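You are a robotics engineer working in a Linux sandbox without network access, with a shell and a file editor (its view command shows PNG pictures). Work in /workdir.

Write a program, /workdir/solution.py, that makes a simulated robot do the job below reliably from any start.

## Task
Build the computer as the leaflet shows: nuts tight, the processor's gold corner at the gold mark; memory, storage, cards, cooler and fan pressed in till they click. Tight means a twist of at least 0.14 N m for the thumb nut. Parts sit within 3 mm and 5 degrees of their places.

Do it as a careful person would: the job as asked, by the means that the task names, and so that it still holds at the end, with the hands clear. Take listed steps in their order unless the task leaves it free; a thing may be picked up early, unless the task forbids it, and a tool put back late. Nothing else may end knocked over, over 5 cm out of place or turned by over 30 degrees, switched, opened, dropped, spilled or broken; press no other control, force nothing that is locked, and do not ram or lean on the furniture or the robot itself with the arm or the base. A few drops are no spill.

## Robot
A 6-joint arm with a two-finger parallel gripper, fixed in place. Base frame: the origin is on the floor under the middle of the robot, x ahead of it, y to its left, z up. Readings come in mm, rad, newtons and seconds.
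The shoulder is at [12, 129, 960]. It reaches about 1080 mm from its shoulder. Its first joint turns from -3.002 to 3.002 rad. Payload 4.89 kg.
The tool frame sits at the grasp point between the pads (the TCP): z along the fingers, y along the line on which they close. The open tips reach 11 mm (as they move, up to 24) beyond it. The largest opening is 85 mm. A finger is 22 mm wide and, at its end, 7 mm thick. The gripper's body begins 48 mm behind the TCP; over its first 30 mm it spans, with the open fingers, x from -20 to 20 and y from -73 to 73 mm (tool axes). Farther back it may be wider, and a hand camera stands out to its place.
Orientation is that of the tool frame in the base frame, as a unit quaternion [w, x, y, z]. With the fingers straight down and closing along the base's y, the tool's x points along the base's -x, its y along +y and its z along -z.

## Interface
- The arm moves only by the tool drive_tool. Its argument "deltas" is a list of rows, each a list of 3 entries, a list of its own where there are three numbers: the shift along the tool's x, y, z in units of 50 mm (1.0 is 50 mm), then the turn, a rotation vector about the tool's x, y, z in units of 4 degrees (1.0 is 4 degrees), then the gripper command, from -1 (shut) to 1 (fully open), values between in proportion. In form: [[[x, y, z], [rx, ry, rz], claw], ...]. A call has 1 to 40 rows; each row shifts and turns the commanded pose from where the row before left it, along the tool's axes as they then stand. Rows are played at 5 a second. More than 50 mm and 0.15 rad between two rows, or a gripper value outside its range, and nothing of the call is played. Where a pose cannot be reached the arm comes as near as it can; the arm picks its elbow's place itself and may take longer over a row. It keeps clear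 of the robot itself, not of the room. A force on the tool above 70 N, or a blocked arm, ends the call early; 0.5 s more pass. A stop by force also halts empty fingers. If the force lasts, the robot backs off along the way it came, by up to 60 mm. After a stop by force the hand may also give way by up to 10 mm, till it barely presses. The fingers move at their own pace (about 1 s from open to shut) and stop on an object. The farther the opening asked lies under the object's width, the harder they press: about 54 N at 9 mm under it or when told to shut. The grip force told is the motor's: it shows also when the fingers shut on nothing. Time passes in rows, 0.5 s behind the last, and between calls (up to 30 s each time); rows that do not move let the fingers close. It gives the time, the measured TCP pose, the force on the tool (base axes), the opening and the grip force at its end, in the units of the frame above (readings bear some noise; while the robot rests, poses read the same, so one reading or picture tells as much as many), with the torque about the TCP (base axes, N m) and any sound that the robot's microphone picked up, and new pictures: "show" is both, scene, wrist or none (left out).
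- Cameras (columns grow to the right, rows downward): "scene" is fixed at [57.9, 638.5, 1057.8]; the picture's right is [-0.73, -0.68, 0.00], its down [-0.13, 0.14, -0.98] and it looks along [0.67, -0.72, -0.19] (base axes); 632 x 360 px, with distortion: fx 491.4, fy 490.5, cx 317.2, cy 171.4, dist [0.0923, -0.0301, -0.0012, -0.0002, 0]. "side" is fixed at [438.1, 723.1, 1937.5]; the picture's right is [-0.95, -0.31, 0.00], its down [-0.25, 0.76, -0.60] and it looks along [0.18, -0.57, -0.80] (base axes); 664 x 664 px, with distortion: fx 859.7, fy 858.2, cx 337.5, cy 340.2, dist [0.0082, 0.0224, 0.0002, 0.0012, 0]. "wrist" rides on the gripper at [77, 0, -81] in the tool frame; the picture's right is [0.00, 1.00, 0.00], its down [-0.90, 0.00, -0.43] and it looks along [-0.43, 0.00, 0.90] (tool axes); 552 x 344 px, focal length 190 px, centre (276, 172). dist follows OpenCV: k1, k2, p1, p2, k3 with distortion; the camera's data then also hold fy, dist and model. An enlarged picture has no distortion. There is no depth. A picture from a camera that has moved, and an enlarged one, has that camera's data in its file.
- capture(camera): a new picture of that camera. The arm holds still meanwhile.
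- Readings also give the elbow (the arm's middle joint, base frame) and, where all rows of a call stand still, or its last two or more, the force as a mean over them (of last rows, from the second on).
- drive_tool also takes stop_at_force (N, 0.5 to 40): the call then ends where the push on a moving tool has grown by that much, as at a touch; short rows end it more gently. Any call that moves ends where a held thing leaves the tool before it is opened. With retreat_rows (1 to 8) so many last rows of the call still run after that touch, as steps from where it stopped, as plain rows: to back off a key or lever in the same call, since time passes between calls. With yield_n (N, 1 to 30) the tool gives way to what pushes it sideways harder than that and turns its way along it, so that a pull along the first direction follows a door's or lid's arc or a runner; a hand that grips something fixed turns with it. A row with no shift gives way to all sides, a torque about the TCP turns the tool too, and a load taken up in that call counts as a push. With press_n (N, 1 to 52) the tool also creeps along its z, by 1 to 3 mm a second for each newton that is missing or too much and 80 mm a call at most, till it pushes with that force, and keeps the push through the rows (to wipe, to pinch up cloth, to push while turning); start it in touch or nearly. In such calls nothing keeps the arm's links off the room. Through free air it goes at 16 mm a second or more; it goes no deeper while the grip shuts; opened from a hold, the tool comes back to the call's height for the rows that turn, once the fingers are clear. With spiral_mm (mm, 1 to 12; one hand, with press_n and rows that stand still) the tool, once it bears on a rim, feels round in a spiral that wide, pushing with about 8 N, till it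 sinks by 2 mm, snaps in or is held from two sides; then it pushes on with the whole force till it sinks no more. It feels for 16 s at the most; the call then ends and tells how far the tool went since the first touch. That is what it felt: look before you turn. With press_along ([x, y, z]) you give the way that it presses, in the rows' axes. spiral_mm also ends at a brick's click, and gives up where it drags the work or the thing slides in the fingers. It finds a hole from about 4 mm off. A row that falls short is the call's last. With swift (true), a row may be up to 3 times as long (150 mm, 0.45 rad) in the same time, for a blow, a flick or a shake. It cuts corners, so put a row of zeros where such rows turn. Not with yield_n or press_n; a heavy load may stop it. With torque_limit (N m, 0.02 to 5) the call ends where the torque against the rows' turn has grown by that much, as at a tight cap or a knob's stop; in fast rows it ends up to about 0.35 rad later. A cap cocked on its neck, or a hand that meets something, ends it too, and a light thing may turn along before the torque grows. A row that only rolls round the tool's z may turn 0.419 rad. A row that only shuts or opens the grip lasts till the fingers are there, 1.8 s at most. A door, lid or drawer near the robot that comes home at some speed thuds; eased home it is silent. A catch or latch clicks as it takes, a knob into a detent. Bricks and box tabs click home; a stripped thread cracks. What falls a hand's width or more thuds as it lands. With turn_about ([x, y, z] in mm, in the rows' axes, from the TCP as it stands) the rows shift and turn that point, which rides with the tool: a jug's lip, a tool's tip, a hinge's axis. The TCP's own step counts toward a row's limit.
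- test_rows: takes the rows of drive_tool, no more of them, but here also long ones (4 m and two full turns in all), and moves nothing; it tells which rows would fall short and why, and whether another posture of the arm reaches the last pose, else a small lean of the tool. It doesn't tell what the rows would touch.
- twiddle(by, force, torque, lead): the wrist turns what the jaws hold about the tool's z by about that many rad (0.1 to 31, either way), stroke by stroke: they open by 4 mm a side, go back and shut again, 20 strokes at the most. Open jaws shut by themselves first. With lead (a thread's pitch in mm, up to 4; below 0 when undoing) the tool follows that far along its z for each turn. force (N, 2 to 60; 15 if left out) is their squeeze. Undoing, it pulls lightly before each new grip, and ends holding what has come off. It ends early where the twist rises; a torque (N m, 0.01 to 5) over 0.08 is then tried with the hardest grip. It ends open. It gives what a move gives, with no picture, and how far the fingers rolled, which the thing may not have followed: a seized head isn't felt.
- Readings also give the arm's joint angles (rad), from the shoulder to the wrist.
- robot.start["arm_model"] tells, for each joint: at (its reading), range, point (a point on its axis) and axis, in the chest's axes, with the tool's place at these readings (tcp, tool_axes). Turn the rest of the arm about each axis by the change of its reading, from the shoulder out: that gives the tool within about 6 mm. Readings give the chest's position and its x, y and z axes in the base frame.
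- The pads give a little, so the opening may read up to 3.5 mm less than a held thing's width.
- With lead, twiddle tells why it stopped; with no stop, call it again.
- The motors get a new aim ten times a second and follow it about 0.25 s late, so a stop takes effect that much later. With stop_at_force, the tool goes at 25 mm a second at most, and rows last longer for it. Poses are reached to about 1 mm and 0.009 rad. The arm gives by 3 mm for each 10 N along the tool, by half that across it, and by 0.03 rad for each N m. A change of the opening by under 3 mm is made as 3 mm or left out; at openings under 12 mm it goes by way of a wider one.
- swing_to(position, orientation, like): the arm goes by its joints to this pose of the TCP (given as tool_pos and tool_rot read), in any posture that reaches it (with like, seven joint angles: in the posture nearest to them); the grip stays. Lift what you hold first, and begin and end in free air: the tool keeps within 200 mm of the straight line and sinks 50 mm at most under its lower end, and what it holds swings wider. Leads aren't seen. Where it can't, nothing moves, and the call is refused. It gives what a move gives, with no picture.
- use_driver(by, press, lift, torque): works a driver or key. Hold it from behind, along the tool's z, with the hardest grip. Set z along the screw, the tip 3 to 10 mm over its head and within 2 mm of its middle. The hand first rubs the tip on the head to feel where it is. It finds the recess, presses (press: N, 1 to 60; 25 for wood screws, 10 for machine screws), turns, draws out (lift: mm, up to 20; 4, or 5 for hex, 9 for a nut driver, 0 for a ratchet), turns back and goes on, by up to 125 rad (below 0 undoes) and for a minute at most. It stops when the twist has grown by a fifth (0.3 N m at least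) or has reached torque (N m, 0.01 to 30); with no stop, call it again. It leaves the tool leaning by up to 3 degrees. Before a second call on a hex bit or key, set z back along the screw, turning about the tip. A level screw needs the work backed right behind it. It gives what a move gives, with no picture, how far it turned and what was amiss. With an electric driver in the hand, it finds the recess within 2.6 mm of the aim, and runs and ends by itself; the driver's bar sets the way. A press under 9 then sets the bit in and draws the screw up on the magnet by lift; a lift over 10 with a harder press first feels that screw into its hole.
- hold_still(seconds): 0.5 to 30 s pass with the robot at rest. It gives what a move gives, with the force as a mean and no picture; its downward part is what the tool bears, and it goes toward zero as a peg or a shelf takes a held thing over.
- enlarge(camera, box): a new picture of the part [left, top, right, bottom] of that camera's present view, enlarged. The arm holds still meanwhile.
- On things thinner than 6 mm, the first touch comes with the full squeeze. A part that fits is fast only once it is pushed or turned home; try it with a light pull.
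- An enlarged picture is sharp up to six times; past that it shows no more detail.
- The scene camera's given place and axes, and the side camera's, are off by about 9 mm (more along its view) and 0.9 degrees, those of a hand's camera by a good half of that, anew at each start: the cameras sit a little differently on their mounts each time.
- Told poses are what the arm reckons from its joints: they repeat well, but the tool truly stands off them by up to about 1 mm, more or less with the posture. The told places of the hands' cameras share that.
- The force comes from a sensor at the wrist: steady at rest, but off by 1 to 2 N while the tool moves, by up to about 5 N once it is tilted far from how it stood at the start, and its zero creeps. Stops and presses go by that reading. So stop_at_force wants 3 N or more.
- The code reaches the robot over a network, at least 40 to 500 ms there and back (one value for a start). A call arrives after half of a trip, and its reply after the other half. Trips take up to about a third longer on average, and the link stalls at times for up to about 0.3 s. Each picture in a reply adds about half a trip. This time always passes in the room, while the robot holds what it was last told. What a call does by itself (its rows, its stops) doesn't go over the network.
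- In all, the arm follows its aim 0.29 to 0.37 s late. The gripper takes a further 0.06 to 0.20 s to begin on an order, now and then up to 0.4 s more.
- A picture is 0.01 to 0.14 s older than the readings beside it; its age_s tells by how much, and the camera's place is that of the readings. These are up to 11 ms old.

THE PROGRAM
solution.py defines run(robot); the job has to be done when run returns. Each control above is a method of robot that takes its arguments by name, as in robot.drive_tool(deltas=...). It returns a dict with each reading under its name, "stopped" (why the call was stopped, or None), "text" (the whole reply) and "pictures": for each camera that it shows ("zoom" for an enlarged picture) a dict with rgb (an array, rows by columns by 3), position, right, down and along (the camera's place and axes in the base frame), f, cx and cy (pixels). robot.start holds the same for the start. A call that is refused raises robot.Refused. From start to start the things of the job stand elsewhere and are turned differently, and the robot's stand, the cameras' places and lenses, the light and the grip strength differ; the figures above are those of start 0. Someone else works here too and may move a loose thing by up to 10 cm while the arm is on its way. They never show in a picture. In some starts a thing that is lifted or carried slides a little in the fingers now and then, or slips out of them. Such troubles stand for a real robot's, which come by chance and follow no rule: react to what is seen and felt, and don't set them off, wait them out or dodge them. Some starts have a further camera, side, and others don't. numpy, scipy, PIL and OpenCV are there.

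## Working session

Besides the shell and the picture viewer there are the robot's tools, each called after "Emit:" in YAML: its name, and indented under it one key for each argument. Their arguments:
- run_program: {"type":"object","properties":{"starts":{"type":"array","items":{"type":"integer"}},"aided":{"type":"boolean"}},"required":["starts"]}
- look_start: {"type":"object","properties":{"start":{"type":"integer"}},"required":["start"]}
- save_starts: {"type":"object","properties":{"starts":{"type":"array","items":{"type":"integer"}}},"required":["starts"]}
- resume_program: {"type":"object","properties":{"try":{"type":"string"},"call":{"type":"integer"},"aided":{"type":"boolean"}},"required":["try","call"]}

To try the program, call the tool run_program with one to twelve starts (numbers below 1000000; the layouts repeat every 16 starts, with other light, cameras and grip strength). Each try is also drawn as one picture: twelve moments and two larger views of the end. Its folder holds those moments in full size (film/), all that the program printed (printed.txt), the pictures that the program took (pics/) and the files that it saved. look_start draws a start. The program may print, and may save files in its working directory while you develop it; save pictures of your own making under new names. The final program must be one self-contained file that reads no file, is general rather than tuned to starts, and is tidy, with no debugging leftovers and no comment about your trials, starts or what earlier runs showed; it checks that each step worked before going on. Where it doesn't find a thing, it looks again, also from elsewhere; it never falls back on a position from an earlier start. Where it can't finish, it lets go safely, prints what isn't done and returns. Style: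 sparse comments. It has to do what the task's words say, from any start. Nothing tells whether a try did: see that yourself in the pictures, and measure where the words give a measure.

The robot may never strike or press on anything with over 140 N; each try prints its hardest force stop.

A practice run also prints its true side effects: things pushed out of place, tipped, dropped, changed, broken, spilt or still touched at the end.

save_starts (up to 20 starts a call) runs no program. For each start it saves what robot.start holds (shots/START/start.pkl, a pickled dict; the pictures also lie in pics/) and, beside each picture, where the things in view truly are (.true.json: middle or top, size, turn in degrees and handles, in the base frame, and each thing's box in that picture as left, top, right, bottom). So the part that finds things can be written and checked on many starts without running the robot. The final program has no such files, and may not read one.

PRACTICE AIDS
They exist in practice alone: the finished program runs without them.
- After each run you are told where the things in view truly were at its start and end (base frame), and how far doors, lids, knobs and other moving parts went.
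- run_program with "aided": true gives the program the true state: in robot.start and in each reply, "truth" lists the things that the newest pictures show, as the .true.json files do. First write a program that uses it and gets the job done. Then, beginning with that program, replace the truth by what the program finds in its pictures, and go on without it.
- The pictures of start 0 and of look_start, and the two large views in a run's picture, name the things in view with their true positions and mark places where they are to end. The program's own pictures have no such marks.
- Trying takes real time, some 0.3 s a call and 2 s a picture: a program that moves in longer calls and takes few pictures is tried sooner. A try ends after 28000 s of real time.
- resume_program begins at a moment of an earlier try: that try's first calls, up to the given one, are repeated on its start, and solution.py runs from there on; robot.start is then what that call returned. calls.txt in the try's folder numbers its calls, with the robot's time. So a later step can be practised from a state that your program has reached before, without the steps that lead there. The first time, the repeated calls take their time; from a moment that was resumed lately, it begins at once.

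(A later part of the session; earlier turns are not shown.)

```bash
cd /workdir && cat src/e_bench.py src/f_grips.py
```

```text
# ---------------------------------------------------------------- what stands where

DESK_GUESS = 740.0
ROOM = (Shape().solid(-1500, 540, -265, 600, -100, -TRAY_HEIGHT).solid(535, 640, -900, 600, -100, 1500)
        .solid(-900, -470, 5, 95, -TRAY_HEIGHT, 35))
LEAFLET_LEAN = turn(X, 62 * DEG)


class Bench:
    """The parts with their poses, as far as they are known, and the search for them in pictures."""

    def __init__(self):
        self.parts = make_parts()
        self.tray, self.rack, self.board = (self.parts[name] for name in ('tray', 'rack', 'mainboard'))
        self.tray.fixed = self.rack.fixed = True
        self.scenery = []

    @property
    def desk(self):
        return DESK_GUESS if self.tray.T is None else self.tray.T[2, 3] - TRAY_HEIGHT

    @property
    def work(self):
        return self.board if self.board.fixed else self.tray

    def built(self):
        return [part for part in self.parts.values() if part.fixed and part.T is not None and part is not self.rack]

    def loose(self):
        return [part for part in self.parts.values() if not part.fixed]

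    def others(self, *without):
        return self.scenery + [(p.shape, p.T) for p in self.parts.values() if p.T is not None and p not in without]

    def obstacles(self, *without):
        room = [] if self.tray.T is None else [(ROOM, self.tray.T)]
        floor = Shape().solid(-2000, 2000, -2000, 2000, 0, self.desk - (0 if not room else 60))
        return np.concatenate([shape.boxes(T) for shape, T in self.others(*without) + room + [(floor, np.eye(4))]])

    def on_desk(self, point):
        if self.tray.T is None:
            return np.hypot(*point[:2]) < 1300
        x, y, _ = apply(inv(self.tray.T), point)
        return -620 < x < 540 and -300 < y < 330

    def relief(self, points, part):
        """The level distance from each point to each solid of the other things, and the solids' tops."""
        boxes = np.concatenate([shape.boxes(T) for shape, T in self.others(part)])
        offset = np.einsum('pbk,bjk->pbj', (points[:, None] - boxes[:, 0]) * (1, 1, 0), boxes[:, 1:4])
        tops = boxes[:, 0, 2] + np.abs(boxes[:, 1:4, 2] * boxes[:, 4]).sum(1)
        return np.linalg.norm(np.maximum(np.abs(offset) - boxes[:, 4], 0), axis=2), tops

    def free_spots(self, part, avoid=None):
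        """The three best places on the desk for the part, with their costs."""
        local = np.array([(x, y, -TRAY_HEIGHT) for x in range(-440, 500, 15) for y in range(-220, 120, 15)])
        grid = apply(self.tray.T, local)
        room = np.min([self.relief(grid, part)[0].min(1), local[:, 1] + 255, 510 - local[:, 0], local[:, 0] + 460], 0)
        reach = np.linalg.norm((grid - SHOULDER)[:, :2], axis=1)
        cost = np.linalg.norm((grid - part.middle)[:, :2], axis=1) / 200 + np.maximum(0, np.abs(reach - 690) - 110) / 50
        cost += np.maximum(0, part.radius + 30 - room) / 12
        if avoid is not None:
            cost += np.maximum(0, part.radius + 160 - np.linalg.norm((grid - avoid)[:, :2], axis=1)) / 10
        spots = []
        for _ in range(3):
            best = cost.argmin()
            spots.append((cost[best], grid[best]))
            cost[np.linalg.norm(grid - grid[best], axis=1) < 90] = np.inf
        return [(extra - spots[0][0], spot) for extra, spot in spots]

    def stops(self, part, avoid=None, rests=None):
        """Poses in which the part can be put down, as (cost, number of its rest, pose), the cheapest first."""
        others = np.concatenate([shape.boxes(T) for shape, T in self.others(part)])
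        spots, stops = self.free_spots(part, avoid), []
        for k, rest in enumerate(rests or part.rests + part.stands):
            for cost, spot in spots:
                poses = [flat(*spot, yaw_of(self.tray.T) + yaw) @ part.resting(rest) for yaw in part.yaws(rest, 12)]
                stops += [(cost + min(k, 1), k, T) for T in poses if clearance(part.shape.boxes(T), others, 8) >= 8]
        return sorted(stops, key=lambda stop: stop[0])

    def guesses(self, part, views, level):
        """Rough poses and search frames, one for each sign and each unexplained patch of the part's colour."""
        grounds = self.tray, self.rack, self.board, self.parts['pad']
        standing, all_others = self.others(part, *grounds), self.others(part)
        for rest, anchor, span in part.signs:
            height = apply(rest, anchor)[2] - part.shape.corners(rest)[:, 2].min()
            tried = []
            for view in views:
                for middle in view.blobs(part.cue, level + height, *part.bounds):
                    if not self.on_desk(middle) or any(np.linalg.norm(middle - other) < span for other in tried):
                        continue
                    behind = view.on_level(view.project(middle[None]), level)
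                    if not view.blocked(middle[None], all_others)[0] and not view.blocked(behind, standing)[0]:
                        tried.append(middle)
                        yield shift(*middle), shift(*anchor) @ inv(rest), span

    def find(self, part, views, shape=None):
        """The best fit of the part as it is laid out, anywhere in these views, or None."""
        shape, others = shape or part.shape, self.others(part)
        sectors = 8 // part.fold if part.fold else 1
        rough = []
        for place, frame, span in self.guesses(part, views, self.desk):
            spans, grain = (span, span, 0, 0, 0, np.pi / 8 if part.fold else 0), np.clip(span / 4, 1.5, 5)
            fits = [Fit(shape, place @ turn(Z, k * np.pi / 4) @ inv(frame), views, PLANAR, others, frame)
                    for k in range(sectors)]
            rough += [(fit.search(spans, grain), grain) for fit in fits]
        best, least = None, 0.45
        for fit, grain in sorted(rough, key=lambda pair: -pair[0].score)[:8]:
            fit.search((grain, grain, 0, 0, 0, 0.08 if part.fold else 0), 1.5).refine((2, 1, 0.5))
            quality = fit.quality()
            say('    cand', part.name, fit.T[:3, 3].round(), round(fit.score, 2), round(fit.support, 2), round(fit.colour_match(), 2), fit.seen, round(quality, 2))  # dev
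            if quality > least:
                best, least = fit, quality
        return best

    def find_leaflet(self, views):
        self.scenery = []
        start = self.tray.T @ shift(60, 195, -TRAY_HEIGHT) @ LEAFLET_LEAN
        fit = Fit(leaflet_shape(), start, views, (50, 50, 1e-3, 0.05, 1e-6, 1), self.others(), inv(LEAFLET_LEAN))
        fit.search((140, 65, 0, 0, 0, 0.2), 7).refine((4, 2, 1))
        say('leaflet', as_six(inv(self.tray.T) @ fit.T @ inv(LEAFLET_LEAN)), fit.support, fit.colour_match())  # dev
        self.scenery = [(fit.shape, fit.T if fit.support > 0.5 else start @ fit.frame @ shift(y=-50) @ LEAFLET_LEAN)]

    def find_rack(self, views):
        stocked = rack_shape()
        for name, place in RACK_PLACES.items():
            stocked.include(self.parts[name].shape, place)
        fit = self.find(self.rack, views, shape=stocked)
        if fit is not None:
            self.rack.T = fit.T
            for name, place in RACK_PLACES.items():
                self.parts[name].T, self.parts[name].racked = fit.T @ shift(*place), True
        return fit

    def refits(self, part, views, span, rise):
        """Fits of a part about where it is thought to be, the best first. If it fits badly, it may have tipped or slid."""
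        frame, others = shift(*part.shape.middle) @ inv(pose(rotation=part.T[:3, :3])), self.others(part)
        turning = 0.05 if part.fold or part.last is not None else 1e-6
        rise, leaning = (rise, 1e-6) if part.last is None else (1.0, 0.02)
        near = Fit(part.shape, part.T, views, (span, span, rise, leaning, leaning, turning), others, frame)
        fits = [near.search((span, span, 0, 0, 0, turning if part.fold else 0), span / 5).refine()]
        if part.fold and near.support < 0.7 and not part.racked:
            wide = part.radius / 2.2
            tipped = Fit(part.shape, part.T, views, (span, span, 2, 0.05, 0.05, 0.05), others, frame)
            slid = Fit(part.shape, part.T, views, (wide, wide, rise, leaning, leaning, 0.1), others, frame)
            fits.append(tipped.search((2, 2, 2, 0.05, 0.05, 0), 1.2).refine())
            fits.append(slid.search((wide, wide, 0, 0, 0, 0.06), 2.5).refine((2, 1, 0.5, 0.3)))
        for fit in fits: say('confirm' if fit is near else '   else', part.name, as_six(inv(part.T @ frame) @ fit.T @ frame), 'sup %.2f q %.2f' % (fit.support, fit.quality()), fit.seen)  # dev
        return sorted(fits, key=lambda fit: -fit.quality() - 0.1 * (fit is near))

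    def settle(self, part, T, views):
        """Gives the part the fitted pose. The fan's blades tell where its top is up to a half turn, of which the one
        is taken that is nearer to how it lay before."""
        if part.kind == 'fan':
            before = next((B[:3, :3] for B in (part.T, part.last) if B is not None), np.zeros((3, 3)))
            quarters = [T @ turn(X, k * np.pi / 2) for k in range(4)]
            scores = [Fit(blades_shape(), Q, views, others=self.others(part)).search(np.zeros(6), 1).score
                      for Q in quarters]
            T = quarters[np.argmax(np.add(scores, (0.07, 0, 0.07, 0)))]
            say('blades', np.round(scores, 2))  # dev
            T = max(T, T @ turn(Y, np.pi), key=lambda Q: 4 * Q[:3, 2] @ before[:, 2] + Q[2, 2] - Q[2, 0])
            T = max((T @ S for S in part.alike), key=lambda Q: Q[:3, 0] @ before[:, 0])
        part.T = T

    def find_loose(self, views):
        """Looks for all that lies on the desk and has no known place."""
        pad = self.parts['pad']
        for part in self.loose():
            if part.T is None:
                fit = self.find_on_pad(views) if part.name == 'processor' and pad.T is not None else None
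                if part.name in RACK_PLACES:
                    fit = self.find_in_rack(part, views)
                    part.racked = fit is not None
                fit = fit or self.find(part, views)
                if fit is not None:
                    self.settle(part, fit.T, views)
                    if fit.support < 0.7 and not part.racked:
                        self.settle(part, self.refits(part, views, 2, 1e-3)[0].T, views)
                say('found', part.name, None if fit is None else (as_six(fit.T), round(fit.quality(), 2)))  # dev

    def find_in_rack(self, part, views):
        if self.rack.T is None:
            return None
        T = self.rack.T @ shift(*RACK_PLACES[part.name])
        fit = Fit(part.shape, T, views, (30, 2, 1, 0.03, 1e-6, 0.02), self.others(part))
        fit.search((30, 2, 0, 0, 0, 0), 1).refine()
        return fit if fit.quality() > 0.45 else None

    def find_on_pad(self, views):
        processor, pad = self.parts['processor'], self.parts['pad']
        fits = [Fit(processor.shape, pad.T @ flat(0, 0, PAD_HEIGHT, k * np.pi / 2), views, PLANAR, self.others(processor))
                .search((8, 8, 0, 0, 0, 0.3), 1.5).refine() for k in range(4)]
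        best = max(fits, key=Fit.quality)
        return best if best.quality() > 0.45 else None

    def levels(self, point, part):
        """The heights on which a fallen part may rest around the point."""
        ring = part.radius * 0.6 * np.exp(2j * np.pi * np.arange(12) / 12)
        apart, tops = self.relief(point + np.c_[np.r_[0, ring.real], np.r_[0, ring.imag], np.zeros(13)], part)
        low, high = np.percentile(np.where(apart < 1, tops, self.desk).max(1), (20, 80))
        return [low] if high < low + 4 else [low, min(high, low + 15)]

    def seeds(self, part, views, near, radius):
        """Points around which to search for a fallen part, and how far: patches of its colour if it is small,
        else tiles all over the area."""
        if not part.fold:
            level, seeds = self.desk + 12, []
            small = [(p.shape, p.T) for p in self.parts.values() if not p.fold and p.T is not None]
            for view in views:
                for middle in view.blobs(part.cue, level, *part.bounds):
                    if self.on_desk(middle) and not view.blocked(middle[None], small)[0]:
                        if all(np.linalg.norm(middle - other) > 10 for other, _ in seeds):
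                            seeds.append((middle, 14))
            return seeds
        if near is None:
            return []
        steps = np.arange(-(radius // 40) * 40, radius + 1, 40)
        tiles = [np.r_[near[:2] + (x, y), self.desk] for x in steps for y in steps if np.hypot(x, y) <= radius]
        return [(tile, 20) for tile in tiles if self.on_desk(tile)]

    def locate(self, part, views, seeds, poses):
        """The best fit of a fallen part, lying or leaning in any way near a seed, or near one of the poses; or None."""
        others, rough = self.others(part), []
        grain = np.clip(part.radius / 12, 2, 5)
        for seed, span in seeds:
            for level in self.levels(seed, part):
                for rest in part.rests:
                    lying, yaws = part.resting(rest), part.yaws(rest, 8)
                    spans = (span, span, 0, 0, 0, np.pi / 8 if len(yaws) > 1 else 0)
                    rough += [Fit(part.shape, flat(*seed[:2], level, yaw) @ lying, views, FREE, others, inv(lying))
                              .search(spans, grain) for yaw in yaws]
        rough = sorted(rough, key=lambda fit: -fit.score)[:10]
        rough += [Fit(part.shape, T, views, FREE, others, shift(*part.shape.middle) @ inv(pose(rotation=T[:3, :3])))
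                  for T in poses]
        fits = []
        for fit in rough:
            fit.start = fit.T
            fit.search((grain, grain, 2 * grain, 0.25, 0.25, 0), grain).search((2, 2, 2, 0.05, 0.05, 0.05), 2)
            fits.append(fit.refine((2, 1, 0.5)))
            say('    cand', part.name, apply(fit.T, part.shape.middle).round(), fit.T[2, :3], round(fit.score, 2), round(fit.support, 2), round(fit.colour_match(), 2), fit.seen, round(fit.quality(), 2))  # dev
        best = max(fits, key=Fit.quality, default=None)
        return best if best is not None and best.quality() > 0.45 else None


# ---------------------------------------------------------------- where to take hold

PAD_DEPTH, TIP_ROOM = 10.0, 0.7
TILTS = (0, 8, -8, 15, -15, 22, -22, 30, -30)
STEEP = TILTS + (38, -38, 45, -45, 52, -52, 60, -60, 68, -68)
STOP_COST, SLIDE_COST, GOOD_ENOUGH = 5.0, 4.0, 8.0
PAD_SPOTS = [(side * np.interp(back, (0, 1.7, 5), (6, 9.3, 11)), 0, PAD_DEPTH - back)
             for back in np.arange(0.3, 36, 1.5) for side in (-1, 0, 1)]


class Grip:
    """The tool's pose in a part's frame, with the fingers' ends around a point. A grip that feels is taken with the
    fingertips resting on what lies under the part; only one that seats may put the part in its place. Faces is 1 or
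    -1 if it closes along the part's y, as on the faces of a card."""

    def __init__(self, point, rotation, width, gape, cost, feels=False, seats=True):
        self.point, self.width, self.gape, self.cost, self.feels, self.seats = point, width, gape, cost, feels, seats
        self.pads, self.opening = shift(z=tip_reach(width) - PAD_DEPTH), min(FULL_OPEN, width + gape)
        self.T = shift(*point) @ rotation @ inv(self.pads)
        self.faces = round(self.T[1, 1])
        self.label = (np.round(point).astype(int).tolist(), rotation[:3, 2].round(1).tolist(), 'xyz'[np.abs(rotation[:3, 1]).argmax()])  # dev

    def between_pads(self, hold):
        """The part's pose in the tool's frame, with no other change from this grip than flat pads allow."""
        change = as_six(inv(self.pads) @ hold @ self.T @ self.pads) * (1, 0, 1, 0, 1, 0)
        return self.pads @ nudge(change) @ inv(self.T @ self.pads)

    def girth(self, shape, tool):
        """From where to where along the closing line the shape lies between the pads, with the tool at that pose."""
        near, far = shape.crossings(apply(tool @ self.pads, PAD_SPOTS), tool[:3, 1])
        inside = (near < far) & (np.abs(near + far) < self.opening + 10)
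        return near[inside].min(initial=0), far[inside].max(initial=0)


def grips(points, width, gape, yaws=(0,), tilts=TILTS, cost=0.0, feels=False):
    """Grips from above at these points, of which the first is the best."""
    return [Grip(point, hand(yaw * DEG, tilt * DEG), width, gape,
                 cost + abs(tilt) / 15 + np.linalg.norm(np.subtract(point, points[0])) / 12, feels)
            for point in points for yaw in yaws for tilt in tilts]


def pinches(bounds, axis, gape=8.0, cost=3.0, seats=True):
    """Grips across a box, from all round the closing axis, that keep the fingertips short of its far faces."""
    low, high = np.reshape(bounds, (3, 2)).T
    middle, half, found = (low + high) / 2, (high - low) / 2, []
    for angle in np.radians(np.arange(0, 360, 15)):
        way = (np.cos(angle) * np.roll(axis, 1) + np.sin(angle) * np.roll(axis, 2)).round(6)
        ahead, aside = np.abs(way), np.sqrt(1 - way ** 2)
        tips = np.max([(PAD_DEPTH - back) * ahead + side * aside for back, side in ((0, 6), (1.7, 9.3), (5, 11))], 0)
        point = middle - np.sign(way) * np.maximum(tips + TIP_ROOM - half, 0)
        point -= way * max(0, (half / np.maximum(ahead, 1e-6)).min() - 22)
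        feels = bool(np.any((half < tips + 1) & (ahead > 0.2)))
        for y in (axis, -axis):
            rotation = pose(rotation=np.stack([cross(y, way), y, way], 1))
            found.append(Grip(point, rotation, 2 * half @ axis, gape, cost, feels, seats))
    return found


GRIPS = {
    'spacer': grips([(0, 0, 13)], 12.8, 12) + pinches((-6.4, 6.4, -6.4, 6.4, 0, 14), Y),
    'nut': [grip for tilt in TILTS for grip in grips([(0, 0, 13 + abs(tilt) / 14)], 20.8, 7, tilts=[tilt])]
    + pinches((-10.4, 10.4, -10.4, 10.4, 2, 14.8), Y, seats=False),
    'mainboard': grips([(-97.2, y, 20) for y in (4, -12, 20)], 23.8, 9, (90, -90)),
    'processor': grips([(0, 0, PAD_DEPTH + 1.2 + TIP_ROOM)], 36.4, 4.4, (0, 180), TILTS[:3], feels=True)
    + pinches((-18.6, 18.6, -22.5, 22.5, 0, 4.2), X, 6, 4, False)
    + pinches((-18.6, 18.6, -22.5, 22.5, 0, 4.2), Y, 6, 4, False)
    + [Grip((0, 21.5 * end, 2.1), turn(Z, (1 - end) * np.pi / 2) @ turn(X, np.pi / 2) @ turn(Z, roll), 4.2, 10, 4,
            seats=False) for end in (-1, 1) for roll in (0, np.pi)],
    'storage module': grips([(x, 0, z) for z in (14, 17) for x in (0, 14, -14, 26, -26, 34, -34)], 21.8, 8,
                            tilts=STEEP[:13])
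    + grips([(0, 0, 14)], 79.8, 6, (90,), cost=4)
    + [grip for axis in (X, Y, Z) for grip in pinches((-39.9, 39.9, -10.9, 10.9, 0, 14), axis, 6, 4, False)],
    'memory stick': grips([(x, 0, 30) for x in (0, 15, -15, 30, -30, 42, -42)], 6.2, 9, (0,), STEEP)
    + [grip for x in (0, 30, -30) for grip in pinches((x - 36, x + 36, -3.1, 3.1, 0, 36), Z, 8, 3 + abs(x) / 20, False)],
    'graphics card': grips([(x, -7.3, z) for z in (59, 52) for x in (5, -10, 20, -25, 35, -33)], 16.3, 10, (0, 180), STEEP)
    + pinches((-40, 40, -15.5, 0.8, 0, 68), Z, seats=False) + pinches((43, 81, -15.5, 0.8, 8, 68), Z, 8, 5, False),
    'network card': grips([(x, -1.5, z) for z in (50, 44, 55) for x in (0, -9, 6)], 4.6, 9, (0, 180), STEEP)
    + grips([(-6, -1, 47)], 62, 10, (90, -90), STEEP, 7) + pinches((-20, 15, -3.8, -0.8, 25, 53), Z, 6, 3, False)
    + pinches((-20, 15, -3.8, 0.8, 0, 58), Z, 6, 4, False),
    'drive': grips([(x, 0, z) for z in (58, 66) for x in (0, 15, -15, 30, -30)], 7, 10, (0,), STEEP)
    + pinches((-49.8, 49.8, -3.5, 3.5, 0, 69.7), Z, seats=False),
    'power supply': grips([(0, y, 66) for y in (0, 12, -12)], 39.4, 12, (90,), STEEP)
    + pinches((-19.7, 19.7, -74.8, 74.8, 0, 81.7), Z, 4, 4, False)
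    + pinches((-19.7, 19.7, -74.8, 74.8, 0, 81.7), X, seats=False),
    'cooler': grips([(0, y, 90) for y in (0, 12, -12, 24, -24)], 40, 12, (90, -90), STEEP)
    + pinches((-20, 20, -41.4, 41.4, 60, 105), X, 8, 4, False) + pinches((-20, 20, -41.4, 41.4, 66, 105), Y, 3, 5, False),
    'fan': grips([(x, 0, 22) for x in (0, 2, -2)], 79.5, 6, (0,), STEEP)
    + pinches((-12.5, 12.5, -39.7, 39.7, -39.7, 39.7), Y, 6, 4, False)
    + pinches((-12.5, 12.5, -39.7, 39.7, -39.7, 39.7), X, 8, 4, False)}
FINGER_PRESSES = {kind: grips([(0, 0, top + PAD_DEPTH)], 0, 0, (90, -90, 45, -45, 135, -135), STEEP[:13])
                  for kind, top in {'storage module': 14, 'memory stick': 36, 'cooler': 105, 'fan': 39.7,
                                    'network card': 58, 'graphics card': 68}.items()}


def strain(tool, shut, width, rise, obstacles, least_spare=4):
    """How awkward the pose is for the hand, shut or at that width: near the end of its reach, or near other things."""
    spare, roll, back = np.inf, 0.0, tool @ shift(z=-40)
    if tool[2, 2] > 0.1:
        return np.inf
    for T in (raised(tool, rise), tool, back):
        found = posture(T)
        if found is None or found[1] < least_spare or abs(found[0][5]) > 2.85:
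            return np.inf
        spare, roll = min(spare, found[1]), max(roll, abs(found[0][5]))
    if clearance(np.r_[robot_boxes(tool, width), hand_boxes(tool, shut)], obstacles, 1) < 0.1:
        return np.inf
    room = clearance(robot_boxes(raised(tool, 5), width), obstacles, 6)
    if room < 1 or clearance(robot_boxes(back, width), obstacles, 3) < 2:
        return np.inf
    return 0.7 * (6 - room) + 0.1 * max(0, 15 - spare) + 0.2 * roll + 2 * (1 + tool[2, 2])


class Stance:
    """A grip on a part at one of its like poses. Where the arm can't reach a true grip, the jaws may lean; the part
    lines up with them as it is lifted. In the rack they then take a short bite, which wedges it less in its slot."""

    def __init__(self, grip, T, lean=0.0, part=None):
        self.grip, self.T, self.lean, self.cost = grip, T, lean, np.inf
        self.offset, self.width, self.short = grip.T, grip.width, 0.0
        if lean:
            axis = unit(cross(grip.T[:3, 1], T[2, :3]))
            self.offset = shift(*grip.point) @ turn(axis, lean) @ shift(*np.negative(grip.point)) @ grip.T
            if part.racked and abs(lean) > 5 * DEG:
                bite = (np.ptp(grip.girth(part.shape, self.offset)) - grip.width / np.cos(lean)) / abs(np.tan(lean))
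                back = max(0, bite - LEANING_BITES[part.kind])
                self.offset, self.short = self.offset @ shift(z=-back), back + 0.7 * grip.width * abs(np.sin(lean))
            near, far = grip.girth(part.shape, self.offset)
            self.offset, self.width = self.offset @ shift(y=(near + far) / 2), far - near
        self.opening = min(FULL_OPEN, self.width + grip.gape)

    def tool(self):
        return self.T @ self.offset


class Place:
    """A pose that a part has or may be given, and the best stance there for each grip. Onward is the cost of the way
    from there to the goal."""

    def __init__(self, part, T, obstacles, rise=20.0, choices=None, onward=0.0):
        self.part, self.T, self.obstacles, self.rise, self.onward = part, T, obstacles, rise, onward
        self.choices, self.stances = choices, {}

    def leans(self, T, grip):
        """Angles by which the jaws may lean, with their costs."""
        if self.T is not self.part.T or grip.feels or not grip.seats or abs((T @ grip.T)[2, 1]) > 0.7:
            return [(0, 0)]
        most, rate = (31 * abs(grip.faces), 0.8) if self.part.racked else (21, 1.0)
        return [(0, 0)] + [(side * a * DEG, 1 + rate * a) for a in range(2, most, 2) for side in (1, -1)]

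    def stance(self, grip):
        if grip not in self.stances:
            best, ground = Stance(grip, self.T), self.part.shape.corners(self.T)[:, 2].min()
            for S in self.part.alike if self.choices is None or grip in self.choices else ():
                for lean, extra in self.leans(self.T @ S, grip):
                    if extra < best.cost:
                        stance = Stance(grip, self.T @ S, lean, self.part)
                        width = stance.opening if self.choices is None else min(stance.opening, grip.width + 5)
                        tool = raised(stance.tool(), 1.5 * (grip.feels and self.choices is None))
                        if tool[2, 3] > ground - 5:
                            spare = 13 if lean and self.part.racked else 4
                            stance.cost = extra + strain(tool, stance.width, width, self.rise, self.obstacles, spare)
                        best = min(best, stance, key=lambda stance: stance.cost)
            self.stances[grip] = best
        return self.stances[grip]

    def arrival(self, grip, start=None):
        """The cost and the stance here for a part that comes in that grip. On a card's way to its seat the jaws may
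        slide along its faces to another grip, as they do anyway after a short bite at the start."""
        best = self.stance(grip).cost, self.stance(grip)
        if self.choices is not None and self.part.name in RACK_SLOTS and grip.faces:
            extra = 0 if start and start.short > 4 else SLIDE_COST
            for other in self.choices:
                if other.faces == grip.faces and extra + other.cost < best[0]:
                    cost = extra + other.cost + self.stance(other).cost
                    best = (cost, self.stance(other)) if cost < best[0] else best
        return best


@functools.cache
def usable(part):
    """The grips in which only the pads meet the part, and where they should; the best first."""
    own = part.shape.boxes(UPRIGHT)
    return [grip for grip in sorted(GRIPS[part.kind], key=lambda grip: grip.cost)
            if clearance(hand_boxes(grip.T, grip.opening), own, 1) > 0.5
            and np.ptp(grip.girth(part.shape, grip.T)) < grip.width + 0.5]


def best_leg(start, end, least=np.inf, known=None):
    """The cost of the way from one place by the other to the goal, if under least, and the stances at both.
    The place whose stances are known best is asked first."""
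    found = least, None, None
    for grip in usable(start.part):
        cost = grip.cost + 2 * start.part.misses[grip] + end.onward
        if cost < found[0] and (known is start or cost + end.arrival(grip)[0] < found[0]):
            cost += start.stance(grip).cost
            extra, stance = end.arrival(grip, start.stance(grip)) if cost < found[0] else (0, None)
            if cost + extra < found[0]:
                found = cost + extra, start.stance(grip), stance
    return found


def plan(part, goal, obstacles, stops):
    """The cost and both stances of the next leg of a part's way, which may lead by up to three stops."""
    here, targets, places = Place(part, part.T, obstacles, RACK_SLOTS[part.name][4] + 3 if part.racked else 20), [goal], None
    best = best_leg(here, goal) + (True,)
    for _ in range(3):
        if best[0] < GOOD_ENOUGH or (places and best[1] is not None):
            break
        places = places or [(STOP_COST + cost, rest, Place(part, T, obstacles)) for cost, rest, T in stops()]
        reached = {}
        for extra, rest, place in places:
            if extra < best[0] and place not in targets:
                place.onward = extra + min(best_leg(place, target, best[0] - extra)[0] for target in targets)
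                if place.onward < best[0]:
                    reached.setdefault(rest, []).append(place)
                    best = min(best, best_leg(here, place, best[0], here) + (False,), key=lambda leg: leg[0])
        targets = [place for alike in reached.values() for place in sorted(alike, key=lambda p: p.onward)[:2]]
        if not targets:
            break
    say('PLAN', part.name, best[1] and (best[1].grip.label, round(best[1].lean / DEG), round(best[1].short, 1), best[2].grip.label if best[2].grip is not best[1].grip else ''), round(best[0], 1), best[3])  # dev
    return best
```

```bash
cd /workdir && cat src/g_hands.py
```

```text
# ---------------------------------------------------------------- moving and looking

EMPTY_WAYS = ((125, 0), (165, 0), (165, 70), (220, 40), (220, 140), (300, 220))
LADEN_WAYS = ((25, 0), (45, 0), (65, 0), (90, 0)) + EMPTY_WAYS


class Scout:
    """Moves the hand about the bench and keeps track of what stands where."""

    def __init__(self, robot):
        self.arm, self.bench = Arm(robot), Bench()
        self.held, self.grasp, self.hold, self.scene_known = None, None, None, False

    def load(self, T):
        return np.zeros((0, 6, 3)) if self.held is None else self.held.shape.boxes(T @ self.hold)

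    def body(self, T):
        return np.r_[robot_boxes(T, self.arm.opening if self.held is None else self.grasp.width), self.load(T)]

    def cruise(self, A, B):
        """The way across. A held part keeps to a straight line, and with it over the desk."""
        if self.held is None:
            return sweep(A, B, 44)

        def place(T):
            return np.r_[apply(T @ self.hold, self.held.shape.middle)[:2], lowest(self.body(T))]

        path, a, b = sweep(A, B, 24), place(A), place(B)
        return polyline(A, *[lifted(shift(*(a + (b - a) * k / len(path) - place(T))) @ T) for k, T in enumerate(path, 1)])

    def route(self, start, goal):
        """Up, across above what is in the way, and down to the goal; None if no such way is free."""
        obstacles, desk = self.bench.obstacles(self.held), self.bench.desk
        if gap(start, goal)[0] < 45 and gap(start, goal)[1] < 0.1 and goal[2, 3] > start[2, 3]:
            return between(start, goal)
        ways, step, dwell = (EMPTY_WAYS, 44, 1) if self.held is None else (LADEN_WAYS, 24, 2)
        first, last = (clearance(self.body(T), obstacles) for T in (start, goal))
        best, most, least = None, -np.inf, min(first, last, 4) - 2
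        chosen = None, None, -99  # dev
        for height, pull in ways:
            try:
                tops = [lifted(T, max(0, desk + height - lowest(self.body(T)))) for T in (start, goal)]
                ends = [lifted(T, 0, pull) for T in tops]
                across = [ends[0]] * dwell + self.cruise(*ends) + [ends[1]] * dwell
            except Failed:
                continue
            path = polyline(start, tops[0], ends[0], step=step) + across + polyline(ends[1], tops[1], goal, step=step)
            if self.held is None:
                worst = min(lowest(self.body(T)) for T in across) - desk - 105
            else:
                worst = min(clearance(self.load(T), obstacles) for T in across) - 14
            if worst - height / 100 > most and followable(path):
                rooms = np.array([clearance(self.body(T), obstacles) for T in path])
                wanted = [min(20, first + gap(T, start)[0] / 12, last + gap(T, goal)[0] / 12) - 3 for T in path]
                worst = min(worst, *(rooms - wanted))
                if worst - height / 100 > most and (worst > -7 or rooms.min() > least):
                    best, most = path, worst - height / 100
                    chosen = height, pull, round(worst, 1)  # dev
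                if worst >= 0:
                    break
        say('route', *chosen)  # dev
        return best

    def sidestep(self, T):
        """The pose near T from which the way up is clearest."""
        obstacles = self.bench.obstacles(self.held)

        def room(aside):
            path = polyline(T, aside, lifted(aside, 160), step=12)
            return min(clearance(self.body(P), obstacles, 10) for P in path) - gap(T, aside)[0] / 20

        steps = [shift(r * np.cos(a), r * np.sin(a)) @ T for r in (25, 60) for a in np.arange(8) * np.pi / 4]
        return max([T] + [aside for aside in steps if followable([T, aside])], key=room)

    def travel(self, goal):
        start = self.arm.aim
        path = self.route(start, goal)
        if path is None:
            first, last = self.sidestep(start), self.sidestep(goal)
            path = self.route(first, last)
            if path is None:
                raise Failed('found no free way')
            path = polyline(start, first, step=24) + path + polyline(last, goal, step=24)
        self.arm.glide(path)

    def vantage(self, T):
        """The pose, moved toward the middle of the bench as far as the arm needs to stand free."""
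        obstacles, inward = self.bench.obstacles(), apply(self.bench.tray.T, (50, -120, 330)) - T[:3, 3]
        for share in np.linspace(0, 1, 11):
            free = lifted(shift(*inward * share) @ T)
            if clearance(self.body(free), obstacles) > 15:
                break
        return free

    def find_tray(self):
        bench, arm = self.bench, self.arm
        for way in np.radians((-10, -45, 25, -80, 60)):
            self.travel(turn(Z, way) @ shift(480, 0, 1150) @ hand(0, 25 * DEG))
            overview = arm.look()
            fit = bench.find(bench.tray, [arm.look(2, (u, 135)) for u in (150, 276, 402)])
            if fit is not None and fit.quality() > 0.5:
                bench.tray.T = fit.T
                return overview
        raise Failed('found no tray')

    def round_tray(self):
        """Views of the tray from several sides, which give the camera's true place on the hand."""
        middle, views = apply(self.bench.tray.T, (50, -10, 0)), []
        for spin, lean in ((140, 20), (70, 20), (0, 0), (-90, 20)):
            rotation = turn(Z, bearing(middle)) @ turn(Y, -lean * DEG) @ hand(spin * DEG)
            self.travel(lifted(shift(*middle) @ rotation @ shift(z=-190)))
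            views.append(self.arm.look(1.3, (276, 172)))
        return views

    def scan(self):
        """Pictures of the whole desk."""
        tray, views = self.bench.tray.T, []
        stations = [lifted(shift(*apply(tray, (x, -150, 320))) @ hand(yaw_of(tray) + 90 * DEG, 3 * DEG))
                    for x in (-350, -100, 150, 400)]
        if gap(self.arm.aim, stations[-1])[0] < gap(self.arm.aim, stations[0])[0]:
            stations.reverse()
        for station in stations:
            self.travel(station)
            views += [self.arm.look(2.1, (276, v)) for v in (82, 180)]
        return views

    def place_scene_camera(self):
        """Finds the fixed camera's true place from its view of the work."""
        bench, scene, work = self.bench, self.arm.scene, self.bench.work
        view = self.arm.watch(work.shape.corners(work.T), 50)
        scene.balance([view])
        self.scene_known |= register(view, work.shape, work.T, work.middle, 35, bench.others(work))
        scene.mount = view.mount

    def survey(self):
        bench, arm = self.bench, self.arm
        overview = self.find_tray()
        bench.find_leaflet([overview])
        close, views = self.round_tray(), self.scan()
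        arm.wrist.balance(views)
        fit = Fit(bench.tray.shape, bench.tray.T, close + views, (20, 20, 5, 0.002, 0.002, 0.05))
        calibrate(fit, arm.wrist.mount)
        say('tray', as_six(fit.T), 'support', fit.support, 'mount', as_six(arm.wrist.mount))  # dev
        if fit.support < 0.6:
            raise Failed('could not measure the tray')
        bench.tray.T = fit.T
        bench.find_leaflet([overview] + views)
        bench.find_rack(views)
        bench.find_loose(views)
        self.place_scene_camera()

    def look_at(self, part, T, margin=10.0):
        return self.arm.look_at(part.shape.corners(T), margin)

    def circle(self, point, radius, distance=190.0, spins=(100, 0, -100)):
        """Pictures of what lies within radius of the point, from several sides."""
        self.arm.opening, views = FULL_OPEN, []
        for spin in spins:
            rotation = hand(bearing(point) + spin * DEG)
            self.travel(self.vantage(shift(*point) @ rotation @ shift(25, 0, -distance)))
            views.append(self.arm.look_at(np.array([point]), radius))
        return views

    def confirm(self, part, views, span, rise=1.0):
        """Refits a part about where it is thought to be; False if it isn't there."""
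        fits = self.bench.refits(part, views, span, rise)
        enough = min(100, 0.15 * len(part.shape.points))
        there = any(fit.quality() > 0.5 or (fit.support > 0.7 and fit.seen > enough) for fit in fits)
        if there:
            self.bench.settle(part, fits[0].T, views)
        return there

    def follow(self, thing, riders, views):
        """Moves the riders along if the views show that the thing has been pushed."""
        others = self.bench.others(thing)
        still = Fit(thing.shape, thing.T, views, (1, 1, 1e-3, 1e-6, 1e-6, 0.004), others).refine()
        moved = Fit(thing.shape, thing.T, views, PLANAR, others).search((15, 15, 0, 0, 0, 0.06), 2).refine((1.5, 1, 0.5))
        best = moved if moved.evidence(still) > still.evidence(moved) + 0.2 else still
        distance = np.abs(thing.shape.corners(best.T) - thing.shape.corners(thing.T)).max()
        say('follow', thing.name, as_six(inv(thing.T) @ best.T), 'sup %.2f %.2f' % (still.support, moved.support), best.seen)  # dev
        if best.seen > 200 and best.support > 0.55 and distance > 1.5:
            change = best.T @ inv(thing.T)
            for rider in riders:
                rider.T = change @ rider.T

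    def track(self):
        """A wide look at the work from where the hand is, in case it has been pushed."""
        work = self.bench.work
        if self.held is not None:
            self.held.T = self.arm.at @ self.hold
        self.follow(work, self.bench.built(), [self.look_at(work, work.T)])

    def review(self, views):
        """Checks the things that these views show, and looks in them for the loose parts that are gone."""
        bench = self.bench
        self.follow(bench.work, bench.built(), views)
        if bench.rack.T is None:
            bench.find_rack(views)
        else:
            self.follow(bench.rack, [bench.rack] + [part for part in bench.loose() if part.racked], views)
        for part in bench.loose():
            if part.T is not None:
                shown = max(len(view.outline(part.shape, part.T, bench.others(part))[0]) for view in views)
                if shown > 0.3 * len(part.shape.points) and not self.confirm(part, views, 4, 1e-3):
                    part.forget()
        bench.find_loose(views)

    def look_around(self, point):
        self.review(self.circle(np.r_[point[:2], self.bench.desk], 170, 230, (0,)))

    def look_for(self, part, places=()):
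        """Searches for a missing part, near where it was last and then all over the desk. It may be in one of the places."""
        bench = self.bench
        middle = None if part.last is None else np.r_[apply(part.last, part.shape.middle)[:2], bench.desk + 15]
        if middle is not None:
            views = self.circle(middle, 80 + part.radius)
            log('fallen', self, part, views)  # dev
            fit = bench.locate(part, views, bench.seeds(part, views, middle, 90), places)
            if fit is not None and self.examine(part, fit.T, places):
                return self.review(views)
        views = self.scan()
        self.review(views)
        if part.T is None:
            fit = bench.locate(part, views, bench.seeds(part, views, middle, 220), places)
            if fit is not None:
                self.examine(part, fit.T, places)

    def examine(self, part, T, places=()):
        """Takes a close look at how a part lies that is roughly at T; False if it isn't there."""
        middle = apply(T, part.shape.middle)
        views = self.circle(middle, part.radius + 15, 150)
        log('fallen', self, part, views)  # dev
        fit = self.bench.locate(part, views, [(middle, 6)], [T, *places])
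        if fit is not None:
            self.bench.settle(part, fit.T, views)
            part.last = part.T
        return fit is not None


# ---------------------------------------------------------------- taking and putting down

class Handler(Scout):
    """Takes, carries and puts down parts."""

    def come_near(self, stance):
        """Brings the open hand in line with the grip, as far back from it as there is room for."""
        self.arm.opening, obstacles = stance.opening, self.bench.obstacles()
        for back in (95, 70, 50, 40):
            ready = stance.tool() @ shift(z=-back)
            if followable([raised(ready, 10), ready]) and clearance(self.body(ready), obstacles) > 8:
                break
        self.travel(ready)

    def advance(self, tool):
        return self.arm.line(tool, step=5, rest=1, stop_at_force=5)

    def approach(self, part, stance):
        """Comes up to the grip with a look from afar and one from near by; False if the part has gone."""
        part.T = stance.T
        self.come_near(stance)
        for back, span in ((30, 5), (6 * stance.grip.feels, 2)):
            there = self.confirm(part, [self.look_at(part, part.T)], span) or part.vouched
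            if not there or far_apart(stance.T, part.T):
                return False
            stance.T = part.T
            if not self.advance(stance.tool() @ shift(z=-back)):
                return False
        return not stance.grip.feels or self.touch_down(part, stance)

    def touch_down(self, part, stance):
        """Rests the fingertips on what lies under the part, which tells its true height."""
        arm, tool = self.arm, stance.tool()
        sink = TIP_ROOM + 0.3 - tool[2, 2] * (tip_reach(stance.grip.width) - tip_reach(stance.opening))
        touched = not arm.line(raised(tool, 1), raised(tool, -sink - 3), step=2, rest=1, stop_at_force=3)
        early = arm.at[2, 3] - tool[2, 3] + sink
        say('touch_down', touched, round(early, 1))  # dev
        if touched and abs(early) < 2.5:
            part.T = stance.T = raised(part.T, early)
        return early < 2.5

    def close_on(self, part, stance):
        """Shuts the jaws on the part, lightly if they lean on it in the rack; False if they don't find it there."""
        arm, grip = self.arm, stance.grip
        arm.grip(grip.width - 1.5 if stance.short else 0)
        if not max(1, grip.width - 4) < arm.width < stance.width + 4:
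            arm.grip(stance.opening)
            return False
        self.held, self.grasp = part, grip
        self.hold = grip.between_pads(inv(arm.at) @ stance.tool() @ shift(z=stance.short) @ inv(grip.T))
        arm.settled, arm.least_width = 0, max(0.7, 0.6 * grip.width - 3, arm.opening + 0.3 * bool(arm.opening))
        return True

    def draw_out(self, part, stance, idle):
        """Lifts the held part from its slot in the rack, giving way to the side wherever it binds there."""
        arm, T = self.arm, stance.T
        foot, top, yielded = apply(T, (0, 0, 4)), arm.at[2, 3] + RACK_SLOTS[part.name][4] + 3, 0
        for _ in range(24):
            couple = arm.moment(foot, idle) @ T[:3, 0]
            say('DRAW couple %.2f' % couple, (arm.force - idle[0]) @ T[:3, :3], arm.moment(foot, idle) @ T[:3, :3], 'rise %.1f' % (arm.at[2, 3] - top), 'w %.1f/%.1f' % (arm.width, stance.width))  # dev
            yielded = yielded + 1 if abs(couple) > 0.17 and yielded < 5 else 0
            if yielded:
                aside = np.clip(-2000 * GIVE * couple / (stance.grip.point[2] - 4), -2.5, 2.5)
                arm.line(shift(*aside * T[:3, 1]) @ arm.aim, rest=1)
                continue
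            rise = max(3, top - arm.at[2, 3])
            arm.line(raised(arm.aim, rise), step=1.5 if stance.lean else 4, rest=2, stop_at_force=12)
            load = arm.force - idle[0]
            if arm.at[2, 3] > top - 2 and np.linalg.norm(load) < 8:
                if arm.opening:
                    self.clench()
                say('DRAWN w %.1f' % arm.width)  # dev
                if arm.width < stance.grip.width + 2:
                    return
            if load[2] < -35 or arm.at[2, 3] > top + 15:
                break
        arm.line(raised(arm.aim, stance.tool()[2, 3] - arm.aim[2, 3]), step=2, rest=1, stop_at_force=30)
        self.let_go(stance.opening - stance.grip.width)
        part.T = T
        part.misses[stance.grip] += 1
        raise Failed('it is stuck in the rack')

    def clench(self):
        self.arm.least_width = max(0.7, 0.6 * self.grasp.width - 3)
        self.arm.grip(0)

    def lift(self):
        arm, obstacles = self.arm, self.bench.obstacles(self.held)
        heights = [h for h in (20, 30, 45) if clearance(self.load(raised(arm.at, h)), obstacles) > 2]
        if not arm.line(lifted(arm.aim, min(heights, default=20)), step=10, rest=2):
            raise Failed('it could not be lifted')

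    def take(self, part, stance):
        """Grips the part and lifts it free; False if it wasn't as expected."""
        arm, before = self.arm, stance.T
        near, idle = self.approach(part, stance), (arm.force, arm.torque)
        if not (near and self.close_on(part, stance)):
            felt = near or bool(arm.stopped)
            part.misses[stance.grip] += felt
            part.T = part.T if far_apart(before, part.T) else before
            self.retreat()
            self.look_around(part.middle)
            part.vouched = not felt and part.T is not None and not far_apart(before, part.T)
            return False
        if part.racked:
            self.draw_out(part, stance, idle)
        part.racked = part.vouched = False
        self.lift()
        return True

    def retreat(self):
        self.arm.move(lifted(self.arm.aim @ shift(z=-40)))

    def let_go(self, gape):
        arm = self.arm
        self.held.T = arm.at @ self.hold
        self.held, arm.settled, arm.least_width = None, 0, 0
        arm.grip(self.grasp.width + gape)

    def note_loss(self):
        part, self.held, self.arm.least_width = self.held, None, 0
        part.T = self.arm.at @ self.hold
        part.forget()

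    def refit_held(self, views, doubt=False):
        """Measures how the part sits in the jaws: as before, unless it has clearly slid or there is doubt."""
        part, frame = self.held, self.grasp.T @ self.grasp.pads
        others = [(shape, inv(views[0].tool) @ T) for shape, T in self.bench.others(part)]
        views = [view.from_tool() for view in views]
        fit = best = Fit(part.shape, self.hold, views, (0.5, 0.5, 0.4, 0.005, 0.008, 0.005), others, frame).refine()
        for spans, grain in (((9, 0, 10, 0, 0.2, 0), 1.3), ((20, 0, 20, 0, 0.6, 0), 2.5)):
            slid = Fit(part.shape, self.hold, views, (5, 0.5, 5, 0.005, 0.1, 0.005), others, frame)
            slid.T = fit.T
            slid.search(spans, grain).search((3, 0, 3, 0, 0.06, 0), 1).refine((1.5, 1, 0.5, 0.3))
            best = slid if slid.evidence(best) - best.evidence(slid) > 0.25 else best
            if best.support > 0.55:
                break
        hold = self.grasp.between_pads(best.T)
        change = as_six(inv(self.hold @ frame) @ hold @ frame)
        clear = np.max(np.abs(change[::2]) / (2, 4 if self.grasp.feels else 2, 0.025)) > (0.4 if doubt else 1)
        say('held', part.name, *[(as_six(inv(inv(self.grasp.T) @ frame) @ f.T @ frame) * (1, 1, 1, 1e3, 1e3, 1e3)).round(1) for f in (fit, slid)], 'sup %.2f %.2f gain %.2f' % (fit.support, slid.support, slid.evidence(fit) - fit.evidence(slid)), [len(h) for h in fit.hits], 'SLID' * int(clear))  # dev
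        log('held', self, views)  # dev
        if clear:
            self.hold = hold
        part.T = self.arm.at @ self.hold
        log('truth', self)  # dev

    def bringing(self, goal, rise=0.0):
        """The tool's pose that holds the part that far above the goal, as straight as the arm's reach allows."""
        for share in np.linspace(0, 1, 5):
            tool = goal @ inv(pose(self.hold[:3, 3], blend(self.hold, inv(self.grasp.T), share)[:3, :3]))
            if followable([raised(tool, rise + 3), tool]):
                break
        return raised(tool, rise)

    def lower(self, goal):
        """Brings the held part down at the goal till it touches; returns the pose in which it stands there."""
        arm, part = self.arm, self.held
        self.travel(lifted(self.bringing(goal, 22)))
        self.refit_held([self.look_at(part, arm.at @ self.hold)])
        self.advance(lifted(self.bringing(goal, 18)))
        arm.line(self.bringing(goal, -12), step=4, rest=1, stop_at_force=4)
        T = arm.at @ self.hold
        return flat(*T[:2, 3], goal[2, 3], yaw_of(T @ inv(goal))) @ pose(rotation=goal[:3, :3])

    def set_down(self, goal):
        part, T = self.held, self.lower(goal)
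        self.let_go(self.grasp.gape)
        part.T = T
        self.retreat()

    def spot(self, rests, then=None):
        """The nearest pose, in one of these rests, that the arm reaches with the held part, and then with that grip."""
        part = self.held
        part.T, obstacles = self.arm.at @ self.hold, self.bench.obstacles(part)
        for _, _, T in self.bench.stops(part, rests=rests):
            for S in sorted(part.alike, key=lambda S: gap(part.T, T @ S)[1]):
                costs = (strain(T @ S @ grip.T, grip.width, grip.opening, 20, obstacles) for grip in (self.grasp, then) if grip)
                if all(cost < np.inf for cost in costs):
                    return T @ S
        return None

    def slide_grip(self, grip):
        """Stands a held card on the desk and slides the loosened jaws along it to that grip."""
        part, goal = self.held, self.spot([UPRIGHT], grip)
        if goal is None:
            raise Failed('found no place to stand it')
        stance = Stance(grip, self.lower(goal))
        say('SLIDE_GRIP', grip.label, as_six(inv(self.arm.at) @ stance.tool()))  # dev
        self.let_go(4)
        self.arm.line(stance.tool(), step=8, angle=0.1, rest=1, stop_at_force=5)
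        if not self.close_on(part, stance):
            part.forget()
            raise Failed('it fell over')
        self.lift()

    def put_away(self):
        """Puts the held part down on the desk: so that it stays as it is put if its grip allows that."""
        arm, part = self.arm, self.held
        for rests in (part.rests + part.stands, [UPRIGHT]):
            goal = self.spot(rests)
            if goal is not None:
                return self.set_down(goal)
        arm.line(raised(arm.aim, self.bench.desk - lowest(self.body(arm.aim))), step=5, rest=1, stop_at_force=4)
        self.let_go(self.grasp.gape)
        part.forget()
        self.retreat()

    def clear_way(self, part, goal, cost):
        """Moves a loose neighbour aside if that makes the part much easier to take; False if there is none."""
        bench = self.bench
        for other in bench.loose():
            if other is part or other.T is None or other.racked or np.linalg.norm(other.middle - part.middle) > 190:
                continue
            if plan(part, goal, bench.obstacles(part, other), lambda: bench.stops(part))[0] < cost - STOP_COST:
                obstacles, leg = bench.obstacles(other), (np.inf, None, None)
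                here = Place(other, other.T, obstacles)
                for extra, _, T in bench.stops(other, part.middle):
                    if extra < leg[0]:
                        place = Place(other, T, obstacles, onward=extra)
                        leg = min(leg, best_leg(here, place, leg[0], here), key=lambda leg: leg[0])
                if leg[1] is not None:
                    if self.take(other, leg[1]):
                        self.set_down(leg[2].T)
                    return True
        return False

    def fetch(self, part, T, rise, choices):
        """Takes the part, by way of stops if need be; returns which of its like poses at T to aim for."""
        bench = self.bench
        for _ in range(8):
            for missing in bench.loose():
                if missing.T is None:
                    self.look_for(missing, [T] * (missing is part))
            if part.T is None:
                raise Failed('it was not found')
            goal = Place(part, T, bench.obstacles(part), rise, choices)
            cost, start, end, direct = plan(part, goal, goal.obstacles, lambda: bench.stops(part))
            if cost > GOOD_ENOUGH + STOP_COST and self.clear_way(part, goal, cost):
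                continue
            if start is None:
                raise Failed('found no way to grip it')
            if self.take(part, start):
                checkpoint(self, 'taken ' + part.name)  # dev
                if direct:
                    if start.short > 4 or end.grip is not start.grip:
                        self.slide_grip(end.grip)
                    return end.T
                self.set_down(end.T)
        raise Failed('it could not be gripped')
```

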